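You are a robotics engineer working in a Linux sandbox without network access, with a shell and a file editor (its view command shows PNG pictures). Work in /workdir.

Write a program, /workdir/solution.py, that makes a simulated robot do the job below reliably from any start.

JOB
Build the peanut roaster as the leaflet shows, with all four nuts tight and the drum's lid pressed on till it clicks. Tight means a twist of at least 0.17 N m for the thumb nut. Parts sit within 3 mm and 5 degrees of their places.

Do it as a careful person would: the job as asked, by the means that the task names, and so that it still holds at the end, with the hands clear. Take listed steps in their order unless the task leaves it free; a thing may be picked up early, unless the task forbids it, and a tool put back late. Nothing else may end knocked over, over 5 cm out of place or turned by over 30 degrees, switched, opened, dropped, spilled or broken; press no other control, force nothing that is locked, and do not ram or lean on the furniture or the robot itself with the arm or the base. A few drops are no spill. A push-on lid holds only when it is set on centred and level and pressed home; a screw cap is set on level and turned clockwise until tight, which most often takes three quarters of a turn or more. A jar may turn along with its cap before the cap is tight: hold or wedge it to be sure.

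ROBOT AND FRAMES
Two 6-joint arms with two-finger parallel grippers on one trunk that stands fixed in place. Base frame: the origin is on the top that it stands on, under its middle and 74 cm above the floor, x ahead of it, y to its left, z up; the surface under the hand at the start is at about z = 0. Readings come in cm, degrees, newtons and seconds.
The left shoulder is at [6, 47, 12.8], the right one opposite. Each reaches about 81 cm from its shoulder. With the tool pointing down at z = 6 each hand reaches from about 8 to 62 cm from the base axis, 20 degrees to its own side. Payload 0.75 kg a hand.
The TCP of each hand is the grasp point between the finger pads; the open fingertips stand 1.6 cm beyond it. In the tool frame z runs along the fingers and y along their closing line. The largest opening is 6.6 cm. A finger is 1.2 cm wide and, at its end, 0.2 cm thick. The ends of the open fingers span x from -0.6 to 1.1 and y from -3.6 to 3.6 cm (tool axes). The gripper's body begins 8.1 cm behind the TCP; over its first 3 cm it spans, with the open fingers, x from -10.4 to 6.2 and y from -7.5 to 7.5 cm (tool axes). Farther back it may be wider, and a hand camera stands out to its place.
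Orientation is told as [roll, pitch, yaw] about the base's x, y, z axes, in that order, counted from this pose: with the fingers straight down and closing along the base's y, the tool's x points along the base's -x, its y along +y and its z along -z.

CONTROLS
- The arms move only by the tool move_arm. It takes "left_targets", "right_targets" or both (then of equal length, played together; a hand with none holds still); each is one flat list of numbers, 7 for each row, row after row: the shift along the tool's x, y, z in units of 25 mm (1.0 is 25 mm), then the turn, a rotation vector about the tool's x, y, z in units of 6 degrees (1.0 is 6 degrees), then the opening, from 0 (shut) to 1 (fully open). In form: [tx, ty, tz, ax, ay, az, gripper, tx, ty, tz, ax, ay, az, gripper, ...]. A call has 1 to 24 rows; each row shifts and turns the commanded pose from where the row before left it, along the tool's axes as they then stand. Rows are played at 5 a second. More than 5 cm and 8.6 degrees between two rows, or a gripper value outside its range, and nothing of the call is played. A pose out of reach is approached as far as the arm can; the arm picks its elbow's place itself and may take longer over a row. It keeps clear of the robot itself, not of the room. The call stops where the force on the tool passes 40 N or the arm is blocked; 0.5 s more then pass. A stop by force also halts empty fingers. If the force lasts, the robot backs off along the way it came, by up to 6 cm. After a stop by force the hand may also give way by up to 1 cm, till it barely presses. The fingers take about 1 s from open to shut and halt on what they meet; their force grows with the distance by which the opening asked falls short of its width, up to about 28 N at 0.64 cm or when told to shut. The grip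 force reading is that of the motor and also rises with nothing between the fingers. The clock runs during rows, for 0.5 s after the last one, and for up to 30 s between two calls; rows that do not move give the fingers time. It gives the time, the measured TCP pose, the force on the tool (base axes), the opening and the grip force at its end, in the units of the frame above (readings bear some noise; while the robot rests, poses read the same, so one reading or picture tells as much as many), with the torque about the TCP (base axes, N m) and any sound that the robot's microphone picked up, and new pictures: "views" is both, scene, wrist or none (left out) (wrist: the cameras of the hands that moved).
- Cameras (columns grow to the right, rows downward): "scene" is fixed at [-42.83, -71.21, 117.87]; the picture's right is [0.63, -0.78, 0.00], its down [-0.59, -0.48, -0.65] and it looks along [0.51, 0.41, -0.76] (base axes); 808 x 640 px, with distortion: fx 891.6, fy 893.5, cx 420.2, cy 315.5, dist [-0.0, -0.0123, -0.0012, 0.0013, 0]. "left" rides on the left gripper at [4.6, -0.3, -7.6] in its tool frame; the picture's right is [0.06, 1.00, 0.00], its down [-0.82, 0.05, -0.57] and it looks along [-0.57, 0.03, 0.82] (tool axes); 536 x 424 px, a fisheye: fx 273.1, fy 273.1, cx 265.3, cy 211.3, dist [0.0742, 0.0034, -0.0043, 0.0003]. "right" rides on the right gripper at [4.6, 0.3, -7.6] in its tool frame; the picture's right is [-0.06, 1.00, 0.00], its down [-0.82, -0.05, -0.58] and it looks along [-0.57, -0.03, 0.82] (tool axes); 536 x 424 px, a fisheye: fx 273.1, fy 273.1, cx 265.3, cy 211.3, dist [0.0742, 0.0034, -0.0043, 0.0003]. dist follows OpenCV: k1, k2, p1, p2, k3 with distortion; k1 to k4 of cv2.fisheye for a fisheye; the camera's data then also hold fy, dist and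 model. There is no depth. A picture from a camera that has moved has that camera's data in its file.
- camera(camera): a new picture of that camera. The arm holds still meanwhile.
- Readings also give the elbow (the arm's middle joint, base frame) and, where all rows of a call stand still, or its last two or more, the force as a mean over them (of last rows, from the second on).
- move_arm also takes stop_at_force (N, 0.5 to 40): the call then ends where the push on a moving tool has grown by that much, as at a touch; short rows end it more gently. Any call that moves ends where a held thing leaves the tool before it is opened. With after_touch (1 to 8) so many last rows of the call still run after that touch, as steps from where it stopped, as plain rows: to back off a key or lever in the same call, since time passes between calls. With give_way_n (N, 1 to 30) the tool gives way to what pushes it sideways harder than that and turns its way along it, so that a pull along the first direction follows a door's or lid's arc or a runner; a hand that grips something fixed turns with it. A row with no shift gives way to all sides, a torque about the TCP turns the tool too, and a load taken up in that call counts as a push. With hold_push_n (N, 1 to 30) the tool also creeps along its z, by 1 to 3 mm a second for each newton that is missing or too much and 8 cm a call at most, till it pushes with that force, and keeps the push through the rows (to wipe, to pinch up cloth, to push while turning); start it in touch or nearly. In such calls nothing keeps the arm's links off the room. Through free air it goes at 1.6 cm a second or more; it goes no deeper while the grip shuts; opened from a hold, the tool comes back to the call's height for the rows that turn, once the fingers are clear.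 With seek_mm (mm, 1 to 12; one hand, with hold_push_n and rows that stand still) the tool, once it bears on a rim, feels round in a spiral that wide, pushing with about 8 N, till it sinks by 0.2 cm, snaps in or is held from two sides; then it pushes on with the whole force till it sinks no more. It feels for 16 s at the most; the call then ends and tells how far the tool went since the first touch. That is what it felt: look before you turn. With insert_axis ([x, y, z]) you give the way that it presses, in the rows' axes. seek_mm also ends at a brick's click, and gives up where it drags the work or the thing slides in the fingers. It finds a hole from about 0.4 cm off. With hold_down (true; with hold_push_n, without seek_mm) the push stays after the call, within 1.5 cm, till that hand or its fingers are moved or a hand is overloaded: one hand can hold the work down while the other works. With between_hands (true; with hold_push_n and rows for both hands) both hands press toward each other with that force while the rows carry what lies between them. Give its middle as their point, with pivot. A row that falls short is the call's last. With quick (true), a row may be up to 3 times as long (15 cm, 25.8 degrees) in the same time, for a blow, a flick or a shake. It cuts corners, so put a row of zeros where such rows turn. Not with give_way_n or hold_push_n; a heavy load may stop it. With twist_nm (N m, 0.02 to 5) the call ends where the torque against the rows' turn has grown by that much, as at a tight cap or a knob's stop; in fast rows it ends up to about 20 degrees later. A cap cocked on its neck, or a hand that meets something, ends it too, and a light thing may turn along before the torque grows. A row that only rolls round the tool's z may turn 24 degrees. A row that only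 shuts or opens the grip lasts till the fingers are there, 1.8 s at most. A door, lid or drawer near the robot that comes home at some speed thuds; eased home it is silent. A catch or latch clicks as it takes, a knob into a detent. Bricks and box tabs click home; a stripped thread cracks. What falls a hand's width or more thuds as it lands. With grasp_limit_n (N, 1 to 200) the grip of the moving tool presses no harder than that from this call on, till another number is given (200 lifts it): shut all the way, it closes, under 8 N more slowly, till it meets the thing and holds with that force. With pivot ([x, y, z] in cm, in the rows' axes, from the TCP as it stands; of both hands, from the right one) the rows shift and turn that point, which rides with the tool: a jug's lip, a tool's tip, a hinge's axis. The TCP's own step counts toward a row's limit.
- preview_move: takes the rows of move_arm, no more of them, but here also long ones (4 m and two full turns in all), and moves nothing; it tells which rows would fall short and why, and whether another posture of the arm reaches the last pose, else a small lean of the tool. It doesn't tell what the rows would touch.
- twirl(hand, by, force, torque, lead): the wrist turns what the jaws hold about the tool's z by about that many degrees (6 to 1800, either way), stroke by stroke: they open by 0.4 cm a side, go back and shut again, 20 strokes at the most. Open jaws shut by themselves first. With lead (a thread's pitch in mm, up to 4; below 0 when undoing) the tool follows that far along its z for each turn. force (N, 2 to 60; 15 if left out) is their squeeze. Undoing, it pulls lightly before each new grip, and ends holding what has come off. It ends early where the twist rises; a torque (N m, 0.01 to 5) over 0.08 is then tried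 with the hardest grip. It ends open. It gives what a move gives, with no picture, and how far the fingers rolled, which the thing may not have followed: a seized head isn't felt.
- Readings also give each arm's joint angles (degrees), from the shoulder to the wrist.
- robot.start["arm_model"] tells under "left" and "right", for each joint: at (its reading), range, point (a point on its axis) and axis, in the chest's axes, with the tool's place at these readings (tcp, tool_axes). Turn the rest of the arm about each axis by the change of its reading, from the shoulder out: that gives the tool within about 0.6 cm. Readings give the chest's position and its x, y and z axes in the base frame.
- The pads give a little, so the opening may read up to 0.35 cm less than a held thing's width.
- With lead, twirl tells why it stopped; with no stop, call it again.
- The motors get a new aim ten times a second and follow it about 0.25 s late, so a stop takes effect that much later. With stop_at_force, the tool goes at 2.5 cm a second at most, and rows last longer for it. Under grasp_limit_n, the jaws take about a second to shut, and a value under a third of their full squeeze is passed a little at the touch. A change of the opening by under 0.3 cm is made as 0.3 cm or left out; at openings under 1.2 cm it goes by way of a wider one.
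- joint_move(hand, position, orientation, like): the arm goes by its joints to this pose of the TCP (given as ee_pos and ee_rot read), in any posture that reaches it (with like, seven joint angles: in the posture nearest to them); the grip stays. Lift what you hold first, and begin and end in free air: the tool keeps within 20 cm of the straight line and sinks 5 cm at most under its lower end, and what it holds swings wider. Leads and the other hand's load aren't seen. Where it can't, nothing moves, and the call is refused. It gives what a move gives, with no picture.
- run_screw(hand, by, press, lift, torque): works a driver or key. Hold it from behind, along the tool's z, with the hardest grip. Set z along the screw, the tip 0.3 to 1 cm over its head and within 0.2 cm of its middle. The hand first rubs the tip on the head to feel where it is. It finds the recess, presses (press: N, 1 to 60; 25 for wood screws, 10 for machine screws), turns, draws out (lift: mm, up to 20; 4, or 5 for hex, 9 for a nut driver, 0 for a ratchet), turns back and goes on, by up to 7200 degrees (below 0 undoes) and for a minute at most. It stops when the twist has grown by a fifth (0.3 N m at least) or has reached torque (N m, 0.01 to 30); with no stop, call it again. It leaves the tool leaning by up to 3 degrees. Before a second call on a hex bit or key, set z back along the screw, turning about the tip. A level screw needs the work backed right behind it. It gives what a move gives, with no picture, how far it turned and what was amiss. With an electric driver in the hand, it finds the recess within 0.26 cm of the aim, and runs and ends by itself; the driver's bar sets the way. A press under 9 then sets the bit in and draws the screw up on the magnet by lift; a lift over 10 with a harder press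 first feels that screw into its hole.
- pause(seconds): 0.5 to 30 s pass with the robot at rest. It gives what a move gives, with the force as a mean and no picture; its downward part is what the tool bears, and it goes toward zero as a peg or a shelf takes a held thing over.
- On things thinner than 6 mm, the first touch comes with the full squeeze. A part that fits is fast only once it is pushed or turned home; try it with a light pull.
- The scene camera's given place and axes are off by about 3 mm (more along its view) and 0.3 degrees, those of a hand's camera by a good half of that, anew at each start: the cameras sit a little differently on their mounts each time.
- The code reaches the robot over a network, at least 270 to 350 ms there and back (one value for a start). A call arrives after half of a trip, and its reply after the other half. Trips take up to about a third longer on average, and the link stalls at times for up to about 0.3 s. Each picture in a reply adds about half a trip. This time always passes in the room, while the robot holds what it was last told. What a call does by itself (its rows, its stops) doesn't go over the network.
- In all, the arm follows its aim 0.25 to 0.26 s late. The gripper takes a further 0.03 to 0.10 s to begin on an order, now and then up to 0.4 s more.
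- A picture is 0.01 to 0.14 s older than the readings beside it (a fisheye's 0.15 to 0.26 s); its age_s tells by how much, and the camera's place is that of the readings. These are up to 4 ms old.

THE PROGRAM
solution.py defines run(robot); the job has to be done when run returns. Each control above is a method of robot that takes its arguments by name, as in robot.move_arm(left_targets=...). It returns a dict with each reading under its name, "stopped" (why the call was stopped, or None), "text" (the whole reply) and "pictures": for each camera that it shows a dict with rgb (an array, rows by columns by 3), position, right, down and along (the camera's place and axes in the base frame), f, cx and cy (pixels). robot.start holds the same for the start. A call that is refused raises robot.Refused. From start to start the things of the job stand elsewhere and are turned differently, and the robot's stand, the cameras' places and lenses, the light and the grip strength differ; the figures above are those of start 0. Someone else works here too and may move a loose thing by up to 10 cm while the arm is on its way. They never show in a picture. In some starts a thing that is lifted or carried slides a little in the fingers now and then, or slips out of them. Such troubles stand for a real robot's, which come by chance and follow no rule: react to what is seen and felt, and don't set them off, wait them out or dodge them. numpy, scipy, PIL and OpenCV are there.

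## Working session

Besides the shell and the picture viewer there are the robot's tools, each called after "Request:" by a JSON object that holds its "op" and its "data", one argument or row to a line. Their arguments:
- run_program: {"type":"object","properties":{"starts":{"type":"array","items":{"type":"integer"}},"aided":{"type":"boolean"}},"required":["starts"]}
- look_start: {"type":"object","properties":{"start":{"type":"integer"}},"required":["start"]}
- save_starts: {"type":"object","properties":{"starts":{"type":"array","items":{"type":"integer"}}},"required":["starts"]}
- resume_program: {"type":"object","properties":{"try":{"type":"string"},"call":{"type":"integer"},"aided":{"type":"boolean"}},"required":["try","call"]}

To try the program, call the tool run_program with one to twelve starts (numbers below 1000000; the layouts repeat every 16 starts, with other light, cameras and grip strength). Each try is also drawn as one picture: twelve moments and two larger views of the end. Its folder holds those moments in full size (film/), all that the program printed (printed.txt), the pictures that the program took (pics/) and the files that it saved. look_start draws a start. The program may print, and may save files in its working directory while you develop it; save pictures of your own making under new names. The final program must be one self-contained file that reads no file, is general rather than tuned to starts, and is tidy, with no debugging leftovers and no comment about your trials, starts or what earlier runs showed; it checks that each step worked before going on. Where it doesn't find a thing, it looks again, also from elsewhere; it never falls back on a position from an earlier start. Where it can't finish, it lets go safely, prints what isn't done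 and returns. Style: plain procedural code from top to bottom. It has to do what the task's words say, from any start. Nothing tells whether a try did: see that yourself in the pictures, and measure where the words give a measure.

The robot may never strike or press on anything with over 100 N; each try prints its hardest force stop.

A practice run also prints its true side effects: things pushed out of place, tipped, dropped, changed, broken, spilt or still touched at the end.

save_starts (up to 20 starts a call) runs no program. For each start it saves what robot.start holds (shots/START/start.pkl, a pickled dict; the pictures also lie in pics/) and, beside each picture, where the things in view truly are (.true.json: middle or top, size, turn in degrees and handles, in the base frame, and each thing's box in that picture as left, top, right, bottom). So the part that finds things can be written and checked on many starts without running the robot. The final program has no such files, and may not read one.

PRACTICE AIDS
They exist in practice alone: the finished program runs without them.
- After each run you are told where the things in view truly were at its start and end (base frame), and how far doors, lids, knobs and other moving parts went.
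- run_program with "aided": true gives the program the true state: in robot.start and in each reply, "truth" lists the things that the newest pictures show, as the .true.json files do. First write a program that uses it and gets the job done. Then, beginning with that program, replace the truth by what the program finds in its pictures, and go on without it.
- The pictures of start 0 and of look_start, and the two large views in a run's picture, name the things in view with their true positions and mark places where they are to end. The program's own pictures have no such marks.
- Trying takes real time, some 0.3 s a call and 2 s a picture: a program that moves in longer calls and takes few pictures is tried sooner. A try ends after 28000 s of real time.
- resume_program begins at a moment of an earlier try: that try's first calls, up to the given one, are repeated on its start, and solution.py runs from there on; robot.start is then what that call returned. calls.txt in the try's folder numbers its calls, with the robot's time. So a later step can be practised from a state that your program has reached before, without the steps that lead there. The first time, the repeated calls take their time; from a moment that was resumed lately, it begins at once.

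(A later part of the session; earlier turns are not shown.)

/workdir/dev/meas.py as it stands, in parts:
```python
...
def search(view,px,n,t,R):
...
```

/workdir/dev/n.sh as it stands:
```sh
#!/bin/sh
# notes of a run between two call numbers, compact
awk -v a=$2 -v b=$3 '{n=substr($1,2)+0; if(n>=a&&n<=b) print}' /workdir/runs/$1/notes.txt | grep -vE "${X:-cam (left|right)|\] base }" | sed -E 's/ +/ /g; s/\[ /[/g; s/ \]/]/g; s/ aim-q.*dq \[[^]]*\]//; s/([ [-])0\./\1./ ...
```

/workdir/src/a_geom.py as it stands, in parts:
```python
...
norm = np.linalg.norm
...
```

```bash
cd /workdir && cat > dev/res.py <<'E'
import sys,glob,re,numpy as np,collections
np.set_printoptions(suppress=True,precision=2,linewidth=200)
D=collections.defaultdict(list)
for pat in sys.argv[1:]:
    for f in sorted(glob.glob('runs/%s*/notes.txt'%pat)):
        for l in open(f):
            m=re.search(r'RESULT (\w+) ([\d.-]+) (\d+) \[(.*)\]',l)
            if m: D[m[1]].append((f.split('/')[1],l.split()[0],float(m[2]),np.array(m[4].split(),float)))
for k,v in D.items():
    M=np.array([x[3] for x in v]);n=np.linalg.norm(M[:,:3],axis=1);a=np.linalg.norm(M[:,3:],axis=1);s=np.array([x[2] for x in v])
    print(k,len(v),'score',np.percentile(s,[0,5,50]),'shift',np.percentile(n,[50,90,100]),'ang',np.percentile(a,[50,90,100]),'z',np.percentile(M[:,2],[0,50,100]))
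    for x,nn,aa in zip(v,n,a):
        if nn>(0.4 if k in('nut','drum') else .2) or aa>(8 if k=='nut' else 4): print('    ',*x)
E
python dev/res.py 021 022 023 024; cat src/d_see.py
```

```text
nut 60 score [0.42 0.5  0.57] shift [0.07 0.14 0.21] ang [1.41 2.4  3.37] z [-0.19 -0.01  0.13]
bearing 27 score [0.47 0.48 0.56] shift [0.05 0.1  0.16] ang [0.89 1.45 1.66] z [-0.15  0.    0.07]
drum 14 score [0.44 0.45 0.58] shift [0.07 0.19 0.21] ang [0.52 0.67 1.62] z [-0.06  0.    0.1 ]
pan 16 score [0.58 0.58 0.66] shift [0.09 0.12 0.14] ang [0.2  0.36 0.46] z [-0.04 -0.03  0.  ]
bar 64 score [0.45 0.47 0.57] shift [0.08 0.14 0.31] ang [0.66 2.68 3.97] z [-0.13  0.01  0.3 ]
     024_start14 [117 0.59 [-0.05 -0.06  0.3   0.31 -0.44 -0.03]
long 29 score [0.55 0.56 0.63] shift [0.13 0.19 0.21] ang [0.95 1.45 2.85] z [-0.1   0.03  0.11]
     022_start7 [239 0.63 [-0.02 -0.21 -0.01 -1.68  0.07 -0.11]
     024_start8 [219 0.61 [ 0.03  0.2   0.06  2.83  0.28 -0.15]
short 28 score [0.5  0.54 0.62] shift [0.1  0.16 0.19] ang [0.87 1.52 1.9 ] z [-0.08  0.01  0.11]
bridge 28 score [0.5  0.51 0.56] shift [0.09 0.13 0.23] ang [0.38 0.73 0.82] z [-0.03  0.03  0.21]
     022_start10 [374 0.54 [ 0.07 -0.05  0.21 -0.7   0.28  0.06]


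# ---------------------------------------------------------------- fitting shapes to pictures
# A view holds a picture, its lens, the camera's pose and the shapes of the robot in front of it.

BORDER = 100


def make_view(picture):
    tone = np.sqrt(picture["rgb"].astype(np.float32) / 255 + 0.02)
    return {"lens": picture, "tone": cv2.GaussianBlur(tone, (0, 0), 0.6)}


def pixels_of(view, points):
    return project(view["lens"], apply(inv(view["camera"]), points))


def in_picture(view, pixels, border=4):
    height, width = view["tone"].shape[:2]
    return np.all((pixels > border) & (pixels < [width - 1 - border, height - 1 - border]), axis=-1)


def unhidden(view, points, blockers, margin=0.04):
    """Which points neither the robot nor the blockers, pairs of shape and pose, hide."""
    free = np.ones(len(points), bool)
    for (shape, frame), grow in [(item, 0.08) for item in view["robot"]] + [(item, margin) for item in blockers]:
        local, eye = apply(inv(frame), points), apply(inv(frame), view["camera"][:3, 3])
        rays = local - eye
        nearest = eye + rays * np.clip(rays @ (shape["middle"] - eye) / np.sum(rays * rays, axis=1), 0, 1)[:, None]
        near = np.nonzero(free & (norm(nearest - shape["middle"], axis=1) < shape["radius"] + grow))[0]
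        if len(near):
            free[near] = ~hidden_by(shape, local[near], eye, grow)
    return free


def visible_edges(view, shape, frame, blockers=(), most=3000):
    """The numbers of the shape's edge samples that show in the view, thinned to about so many at most."""
    eye = apply(inv(frame), view["camera"][:3, 3])
    sight = eye - shape["points"]
    one, two = np.sum(shape["one"] * sight, axis=1) > 0, np.sum(shape["two"] * sight, axis=1) > 0
    seen = np.nonzero(np.where(shape["smooth"], one != two, one | two))[0]
    seen = seen[in_picture(view, pixels_of(view, apply(frame, shape["points"][seen])))]
    seen = seen[::max(1, len(seen) // most)]
    seen = seen[unhidden(view, apply(frame, shape["points"][seen]), blockers)]
    return seen[~hidden_by(shape, shape["points"][seen], eye, -0.012)]


def edge_lines(view, shape, frame, seen):
    """Pixels, normals and lengths in the picture of edge samples."""
    pixels = pixels_of(view, apply(frame, shape["points"][seen]))
    run = (pixels_of(view, apply(frame, shape["points"][seen] + 0.01 * shape["along"][seen])) - pixels) / 0.01
    return pixels, unit(run)[:, ::-1] * [-1, 1], norm(run, axis=1) * shape["length"][seen]


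def match_edges(view, pixels, normals, spread):
    """How far along each normal the likeliest edge of the picture lies, and how sure that is."""
    steps = np.arange(-np.ceil(2.5 * spread) - 1, np.ceil(2.5 * spread) + 1.1, 0.5)
    profile = 0
    for aside in (-1, 0, 1):
        where = (pixels + aside * normals[:, ::-1] * [-1, 1])[:, None] + steps[None, :, None] * normals[:, None]
        profile = profile + cv2.remap(view["tone"], where.astype(np.float32), None, cv2.INTER_CUBIC, borderMode=cv2.BORDER_REPLICATE) / 3
    slope = norm(profile[:, 2:] - profile[:, :-2], axis=2)
    before, here, after = slope[:, :-2], slope[:, 1:-1], slope[:, 2:]
    peak = (here > before) & (here >= after) & (here > 0.01)
    offsets = steps[2:-2] + 0.25 * peak * (before - after) / np.minimum(before - 2 * here + after, -1e-9)
    merit = peak * here ** 1.5 / (here ** 1.5 + 0.05 ** 1.5) * np.exp(-0.5 * (offsets / spread) ** 2)
    best = np.arange(len(pixels)), merit.argmax(axis=1)
    return offsets[best], merit[best]


def fit_shape(views, shape, frame, doubt, blockers=(), spreads=(4, 3, 2, 1.5, 1, 1), prior=None, axes=np.eye(3)):
    """Move the shape till its edges lie on those of the views.

    doubt says how far it may be from the prior pose, in cm and degrees along and about the axes.
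    Gives the pose, how well its edges were found, the length of edge in view and the information on the pose.
    """
    prior = frame if prior is None else prior
    axes = np.kron(np.eye(2), axes.T @ prior[:3, :3])
    firmness = axes.T @ np.diag(1 / np.array(doubt, float) ** 2) @ axes
    nudges = [step_pose(row) for row in np.diag([0.001] * 3 + [0.01] * 3)]
    for turn, spread in enumerate(spreads):
        slopes, misses, merits, lengths = [np.zeros((0, 6))], [[]], [[]], [[]]
        if turn % 2 == 0:
            shown = [visible_edges(view, shape, frame, blockers) for view in views]
        for view, seen in zip(views, shown):
            if len(seen):
                pixels, normals, length = edge_lines(view, shape, frame, seen)
                offsets, merit = match_edges(view, pixels, normals, spread)
                moved = pixels_of(view, np.array([apply(frame @ nudge, shape["points"][seen]) for nudge in nudges]))
                slopes.append(np.sum((moved - pixels) * normals, axis=2).T / ([0.001] * 3 + [0.01] * 3))
                misses.append(offsets), merits.append(merit), lengths.append(np.minimum(length, 6))
        slopes, misses, merits, lengths = (np.concatenate(rows) for rows in (slopes, misses, merits, lengths))
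        step, off = np.zeros(6), pose_step(inv(prior) @ frame)
        for _ in range(5):
            weights = merits * lengths / (1 + (2 * (misses - slopes @ step) / spread) ** 2) / (4 * spread)
            information = (slopes.T * weights) @ slopes
            step = np.linalg.solve(information + firmness, (slopes.T * weights) @ misses - firmness @ off)
        frame = frame @ step_pose(step)
    return {"pose": frame, "score": merits @ lengths / (lengths.sum() + 20), "length": lengths.sum(), "information": information}


def silhouette(view, shape, frame):
    """The shape's outline filled in, as a mask of the view."""
    mask = np.zeros(view["tone"].shape[:2], np.uint8)
    pixels = np.round(pixels_of(view, apply(frame, shape["corners"])) * 8).clip(-3e4, 3e4).astype(np.int32)
    for solid in np.split(pixels, shape["splits"]):
        cv2.fillConvexPoly(mask, cv2.convexHull(solid), 1, shift=3)
    return mask


def grown(mask, pixels):
    return cv2.dilate(mask, np.ones((2 * pixels + 1, 2 * pixels + 1), np.uint8))


def edge_maps(view):
    """For eight directions, how much of an edge across that direction each pixel shows, with a blank border."""
    if "maps" not in view:
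        tone = cv2.GaussianBlur(view["tone"], (0, 0), 0.8)
        dx, dy = cv2.Sobel(tone, -1, 1, 0) / 4, cv2.Sobel(tone, -1, 0, 1) / 4
        slopes = [norm(np.float32(np.cos(angle)) * dx + np.float32(np.sin(angle)) * dy, axis=2) for angle in np.arange(8) * np.pi / 8]
        clear = [np.maximum(slopes[k] - 1.5 * slopes[k - 4], 0) for k in range(8)]
        maps = np.array([cv2.GaussianBlur(255 * edge / (edge + 0.04), (0, 0), 1.2) for edge in clear], np.uint8)
        view["maps"] = np.pad(maps, ((0, 0), (BORDER, BORDER), (BORDER, BORDER)))
    return view["maps"]


def slide_merits(view, shape, frame, reach, colour=None, blockers=()):
    """How well the shape fits when slid across the picture by up to reach pixels, and how much of it shows.

    colour is a map of the picture, from -1 where it has not the shape's colour to 1 where it has.
    """
    seen = visible_edges(view, shape, frame, blockers, most=200)
    if len(seen) < 5:
        return np.zeros((2 * reach + 1, 2 * reach + 1), np.float32), 1e-6
    pixels, normals, lengths = edge_lines(view, shape, frame, seen)
    ways = np.round(np.arctan2(normals[:, 1], normals[:, 0]) / np.pi * 8).astype(int) % 8
    x, y = np.round(pixels).astype(int).T + BORDER - reach
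    windows = np.lib.stride_tricks.sliding_window_view(edge_maps(view), (2 * reach + 1, 2 * reach + 1), axis=(1, 2))
    merits = np.einsum("i,ijk", (lengths / lengths.sum() / 255).astype(np.float32), windows[ways, y, x])
    if colour is not None:
        inside = silhouette(view, shape, frame)
        left, top, width, height = np.add(cv2.boundingRect(inside), [BORDER - 4, BORDER - 4, 8, 8])
        inside = np.pad(inside, BORDER)[top:top + height, left:left + width]
        ring = grown(inside, 4) - grown(inside, 1)
        stencil = (inside / max(inside.sum(), 1) - 0.5 * ring / max(ring.sum(), 1)).astype(np.float32)
        around = cv2.getRectSubPix(colour, (width + 2 * reach, height + 2 * reach), (left + width / 2 - 0.5 - BORDER, top + height / 2 - 0.5 - BORDER))
        merits += 0.1 * cv2.matchTemplate(around, stencil, cv2.TM_CCORR)
    return merits, lengths.mean() * len(seen)


def slide_shape(view, shape, frame, reach, colour=None):
    """Slide the shape across one picture to where it fits best; gives the merit and the pose."""
    merits, _ = slide_merits(view, shape, frame, reach, colour)
    down, right = np.unravel_index(merits.argmax(), merits.shape)
    start, end = rays_of(view["lens"], pixels_of(view, apply(frame, shape["middle"])) + [[0, 0], [right - reach, down - reach]])
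    swing = view["camera"] @ spin(*np.degrees(np.cross(start, end))) @ inv(view["camera"])
    return merits.max(), swing @ frame


def slide_jointly(views, maps, shape, frame, reach, rises, blockers=()):
    """Shift the shape by up to reach cm along the table, and by one of the rises, to where it fits all views best."""
    steps = np.arange(-reach, reach + 0.01, max(0.12, reach / 40))
    shifts = np.stack(np.meshgrid(steps, steps, rises, indexing="ij"), axis=-1).reshape(len(steps), -1, 3)
    total, weights = 0, 0
    for view, colour in zip(views, maps):
        centre, *nudged = pixels_of(view, apply(frame, shape["middle"]) + np.vstack([np.zeros(3), np.eye(3) * 0.1]))
        slides = shifts @ ((nudged - centre) * 10)
        span = int(min(np.abs(slides).max() + 1, BORDER))
        merits, length = slide_merits(view, shape, frame, span, colour, blockers)
        total = total + length ** 0.5 * cv2.remap(merits, (slides + span).astype(np.float32), None, cv2.INTER_LINEAR)
        weights += length ** 0.5
    return total.max() / weights, shift(*shifts[np.unravel_index(total.argmax(), total.shape)]) @ frame
```

```bash
cd /workdir && X='cam (left|right)|\] base |slide |\] q |off |near ' W=170 dev/n.sh 024_start14 225 540 | uniq -c | cut -c5- | head -90
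```

```text
  1 [228 430s] TROUBLE the bar did not go in
  1 [232 438s] held bar .75 477 grip change [-.07 .08 .2 .02 .23 .36] [.62]
  1 [243 458s] FOUND bar .93 [11.85 -10.84 -.18] tilt 2.75 true [.4 -. -.2] tilt 0
  1 [243 458s] PICK bar right [11.85 -10.84 -.18] 1.14 final w .80
  1 [246 472s] look bar merit .88 .53 moved [-.01 -.01 .03 .01 -2.39 -.17]
  1 [249 476s] look bar merit .79 .42 moved [.07 .02 -.01 .25 .7 .08]
  1 [249 476s] reach bar [-.04 -.02 -.03 .02 -1.03 .58] [-.2, .5, 1.8]
  1 [250 478s] shut bar .77 22.90
  1 [257 492s] held bar .52 780 grip change [.14 -.06 -.23 -. 1.61 .14] [.43]
  1 [264 507s] TROUBLE the bar did not go in
  1 [270 520s] held bar .54 737 grip change [-.06 .01 -.03 .32 .85 .06] [.44]
  1 [277 534s] TROUBLE the bar did not go in
  1 [283 549s] held bar .52 732 grip change [-.06 -.01 -.04 .11 1.27 -.03] [.42]
  1 [290 563s] TROUBLE the bar did not go in
  1 [296 578s] held bar .50 728 grip change [.03 .01 -.05 .17 1.2 -.14] [.39]
  1 [303 592s] TROUBLE the bar did not go in
  1 [309 608s] held bar .52 729 grip change [.02 .03 .04 .04 .29 .13] [.43]
  1 [316 622s] TROUBLE the bar did not go in
  1 [322 638s] held bar .52 724 grip change [-.07 -. -.02 .06 .85 -.07] [.42]
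  1 [329 652s] TROUBLE the bar did not go in
  1 [335 665s] held bar .51 751 grip change [.01 .02 . -.08 1.61 .09] [.43]
  1 [342 679s] TROUBLE the bar did not go in
  1 [345 684s] held bar .72 481 grip change [-.14 -.02 .1 .41 .08 -.23] [.63]
  1 [356 704s] FOUND bar .86 [11.45 -11.06 1.82] tilt 1.03 true [.3 -.1 -.2] tilt 0
  1 [356 704s] PICK bar left [11.45 -11.06 1.82] 1.02 final w .80
  1 [360 720s] look bar merit .85 .71 moved [-.13 .03 .04 .25 -.24 -.18]
  1 [363 725s] look bar merit 1.01 .65 moved [-.03 -. .01 -.09 1.1 .1]
  1 [363 725s] reach bar [.02 .23 .15 -.15 1.18 .08] [.5, -1.3, 2.7]
  1 [364 727s] shut bar .77 22.80
  1 [370 738s] held bar .45 768 grip change [-.01 -.17 -.16 -.26 .93 -.26] [.37]
  1 [377 752s] TROUBLE the bar did not go in
  1 [383 762s] held bar .46 749 grip change [-.07 -. .01 -.15 .38 .16] [.38]
  1 [390 776s] TROUBLE the bar did not go in
  1 [395 780s] held bar .47 773 grip change [-.04 .06 -.43 -.02 .48 .03] [.39]
  1 [402 794s] TROUBLE the bar did not go in
  1 [406 797s] held bar .48 800 grip change [-.03 . -.28 .03 .57 -.05] [.4]
  1 [413 811s] TROUBLE the bar did not go in
  1 [417 814s] held bar .46 766 grip change [-.02 -.04 -.08 -.2 .38 -.14] [.38]
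  1 [424 829s] TROUBLE the bar did not go in
  1 [428 832s] held bar .47 793 grip change [. .05 -.13 -.32 .05 -.14] [.37]
  1 [435 846s] TROUBLE the bar did not go in
  1 [438 849s] held bar .34 632 grip change [.18 .13 .82 .43 -4.84 .26] [.16 .31 .31]
  1 [440 857s] look bar merit .59 .36 moved [. -.06 .12 -1.84 .12 .25]
  1 [443 861s] look bar merit .55 .33 moved [.02 -.01 .01 -1.09 .86 -.06]
  1 [443 861s] reach bar [.06 -. -.01 .07 1.04 .8] [-2.4, -3.5, .2]
  1 [444 863s] shut bar .75 22.90
  1 [450 872s] held bar .56 517 grip change [.3 .03 .7 -2.36 10.81 .59] [.51]
  1 [450 872s] TROUBLE the bar has slid in the fingers
  1 [451 872s] STOPPED move_arm stopped in row 16 (right hand): the held thing left the tool; the commanded pose is now the measured one
  1 [451 878s] TROUBLE the bar slipped out
  1 [468 907s] FOUND bar .89 [46.81 2.91 .47] tilt 95.17 true [13.7 5.1 -2.6] tilt 0
  1 [468 907s] PICK bar right [27.55 -37.67 1.09] 1.16 final w .80
  1 [470 912s] look bar merit .98 .66 moved [-.05 -.1 -.06 .16 -.4 .12]
  1 [473 916s] look bar merit .90 .53 moved [-. .01 .01 .06 -.1 .08]
  1 [473 916s] reach bar [.11 -.09 .18 .17 .01 -.21] [-.4, -.2, 5.7]
  1 [474 918s] shut bar .77 23.70
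  1 [480 930s] held bar .60 775 grip change [.04 .08 .05 -.41 .56 -.15] [.51]
  1 [484 937s] held bar .50 798 grip change [-.07 -.08 -.05 -.14 1.03 .13] []
  1 [484 937s] ENDS [-.12 -.01]
  1 [485 940s] home [.07 .02 -.07 .46 .17 .04] [.8, 2.8, 2.0] 
  1 [487 940s] held bar .52 799 grip change [.01 -.02 -. -.12 .47 -.06] []
  1 [491 945s] RESULT bar .60 879 [-. .02 -.04 .59 .01 .13]
  1 [492 948s] CHECKPOINT ('done', 'bar')
  1 [492 948s] PICK bar right [46.81 2.91 .47] 8.71 handover w 2.00
  1 [495 963s] look bar merit .90 .54 moved [.04 -.05 -.03 .25 -.31 -.78]
  1 [498 967s] look bar merit .75 .41 moved [-. -.06 .08 .12 .13 -.11]
  1 [498 967s] reach bar [-.02 -.17 -.08 -.24 -.01 -.39] [.0, -.2, 4.2]
  1 [499 969s] shut bar 1.96 23.40
  1 [504 979s] held bar .77 569 grip change [.02 -.12 .22 -.39 1.6 .48] [.68]
  1 [506 983s] look bar merit .94 .63 moved [-.08 .28 -.01 -.2 1.31 -.7]
  1 [509 988s] look bar merit 1.00 .67 moved [-.02 .04 -.04 -.23 .8 -.27]
  1 [509 988s] reach bar [-.1 -.08 -.13 .27 .53 -.54] [.3, 2.9, .1]
  1 [510 990s] shut bar .77 23.20
  1 [517 1002s] held bar .47 725 grip change [.02 -.1 -.31 -.32 3.38 -.22] [.38]
  1 [520 1006s] held bar .46 728 grip change [. -.01 . -.44 -.09 .02] []
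  1 [525 1015s] held bar .44 702 grip change [-.01 .07 . -.17 .88 -.13] []
  1 [525 1015s] ENDS [.17 .02]
  1 [526 1018s] home [.03 .05 .11 .31 .21 .] [1.9, -2.6, 4.3] 
  1 [528 1018s] held bar .43 698 grip change [-.04 . .1 -.12 .72 .1] []
  1 [532 1023s] RESULT bar .47 874 [. -.02 -.02 -2.34 -.23 .16]
  1 [533 1025s] CHECKPOINT ('done', 'bar')
  1 [533 1025s] DRAG bar
  1 [533 1025s] TROUBLE the bar lies where it cannot be taken
  1 [533 1025s] DRAG bar
  1 [533 1025s] TROUBLE the bar lies where it cannot be taken
  1 [533 1025s] DRAG bar
  1 [533 1025s] TROUBLE the bar lies where it cannot be taken
  1 [533 1025s] DRAG bar
  1 [533 1025s] TROUBLE the bar lies where it cannot be taken
  1 [533 1025s] DRAG bar
```

```bash
cd /workdir && cat > /tmp/a.py <<'E'
import pickle,numpy as np
L=pickle.load(open('runs/024_start14/log.pkl','rb'))
for n in (428,432,433,434,435,437,438,440,443,449,450,454,460,467,468,479,480,484,490,491,531,532):
    nm,kw,r=L['calls'][n-1]
    print(n,nm,r.get('stopped'),[(x['centre'],x['tilt'],x['yaw']) for x in r.get('truth') or [] if 'bar' in x['name'] or 'base' in x['name']])
E
python /tmp/a.py; W=170 dev/n.sh 024_start14 428 438
```

```text
428 camera None [([33.7, 1.5, 4.1], 0, -98.0), ([33.7, 0.2, 5.6], 1, -8.0), ([33.7, 0.2, 3.6], 1, -7.0), ([27.0, -37.6, 2.0], 0, 9.0), ([33.1, -3.2, 3.0], 0, -8.0)]
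432 move_arm None [([33.7, 1.5, 4.1], 0, -98.0), ([33.6, -0.1, 5.0], 0, -8.0), ([33.6, -0.1, 3.0], 0, -8.0), ([27.0, -37.6, 2.0], 0, 9.0), ([33.1, -3.2, 3.0], 0, -8.0)]
433 move_arm None [([33.7, 1.5, 4.1], 0, -98.0), ([33.6, -0.1, 5.0], 0, -8.0), ([33.6, -0.1, 3.0], 0, -8.0), ([27.0, -37.6, 2.0], 0, 9.0), ([33.1, -3.2, 3.0], 0, -8.0)]
434 move_arm None [([33.7, 1.5, 4.1], 0, -98.0), ([33.6, -0.1, 5.0], 0, -8.0), ([33.6, -0.1, 3.0], 0, -8.0), ([27.0, -37.6, 2.0], 0, 9.0), ([33.1, -3.2, 3.0], 0, -8.0)]
435 move_arm None [([33.7, 1.5, 4.1], 0, -98.0), ([33.9, 0.0, 6.8], 1, -8.0), ([33.9, 0.0, 4.8], 1, -8.0), ([27.0, -37.6, 2.0], 0, 9.0), ([33.1, -3.2, 3.0], 0, -8.0)]
437 camera None [([33.7, 1.5, 4.1], 0, -98.0), ([16.7, 1.7, 15.2], 21, -68.0), ([17.2, -0.3, 13.8], 21, -64.0), ([27.0, -37.6, 2.0], 0, 9.0), ([33.1, -3.2, 3.0], 0, -8.0)]
438 camera None [([33.7, 1.5, 4.1], 0, -98.0), ([16.4, 2.4, 14.9], 21, -70.0), ([17.2, -0.3, 13.8], 21, -64.0), ([27.0, -37.6, 2.0], 0, 9.0), ([33.1, -3.2, 3.0], 0, -8.0)]
440 camera None [([33.7, 1.5, 4.1], 0, -98.0), ([16.4, 2.4, 14.9], 21, -70.0), ([17.2, -0.3, 13.8], 21, -64.0), ([27.0, -37.6, 2.0], 0, 9.0), ([33.1, -3.2, 3.0], 0, -8.0)]
443 camera None [([33.7, 1.5, 4.1], 0, -98.0), ([16.4, 2.4, 14.9], 21, -70.0), ([17.2, -0.3, 13.8], 21, -64.0), ([27.0, -37.6, 2.0], 0, 9.0), ([33.1, -3.2, 3.0], 0, -8.0)]
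449 camera None []
450 camera None []
454 camera None []
460 move_arm None []
467 camera None []
468 camera None []
479 camera None []
480 camera None []
484 camera None []
490 camera None []
491 camera None []
531 camera None []
532 camera None []
[428 832s] held bar .47 793 grip change [. .05 -.13 -.32 .05 -.14] [.37]
[428 832s] off [-.22 -.23 2.51 -.43 .62 .34]
[429 838s] near [-.11 .1 1.91 .42 .45 -.01] [-.02 .36 .31 -.57 -.52 -.12]
[430 840s] slide None .15 -> [-.13 .13 1.91 .35 .76 -.08] F [-6.0, 8.9, 20.9] ([4.0, 6.0], 0, -8.0)
[431 841s] slide None .15 -> [-.13 .13 1.91 .35 .76 -.18] F [-6.6, 7.3, 23.0] ([4.0, 6.0], 0, -8.0)
[432 842s] slide None .15 -> [-.14 .14 1.91 .27 .86 -.16] F [-8.0, 11.5, 21.9] ([4.0, 6.0], 0, -8.0)
[433 843s] slide None .15 -> [-.15 .13 1.9 .17 .87 -.13] F [-7.7, 11.6, 23.7] ([4.0, 6.0], 0, -8.0)
[434 844s] slide None .15 -> [-.15 .14 1.9 .08 .88 -.2] F [-8.4, 14.2, 24.9] ([4.0, 6.0], 0, -8.0)
[435 846s] TROUBLE the bar did not go in
[438 849s] held bar .34 632 grip change [.18 .13 .82 .43 -4.84 .26] [.16 .31 .31]
```

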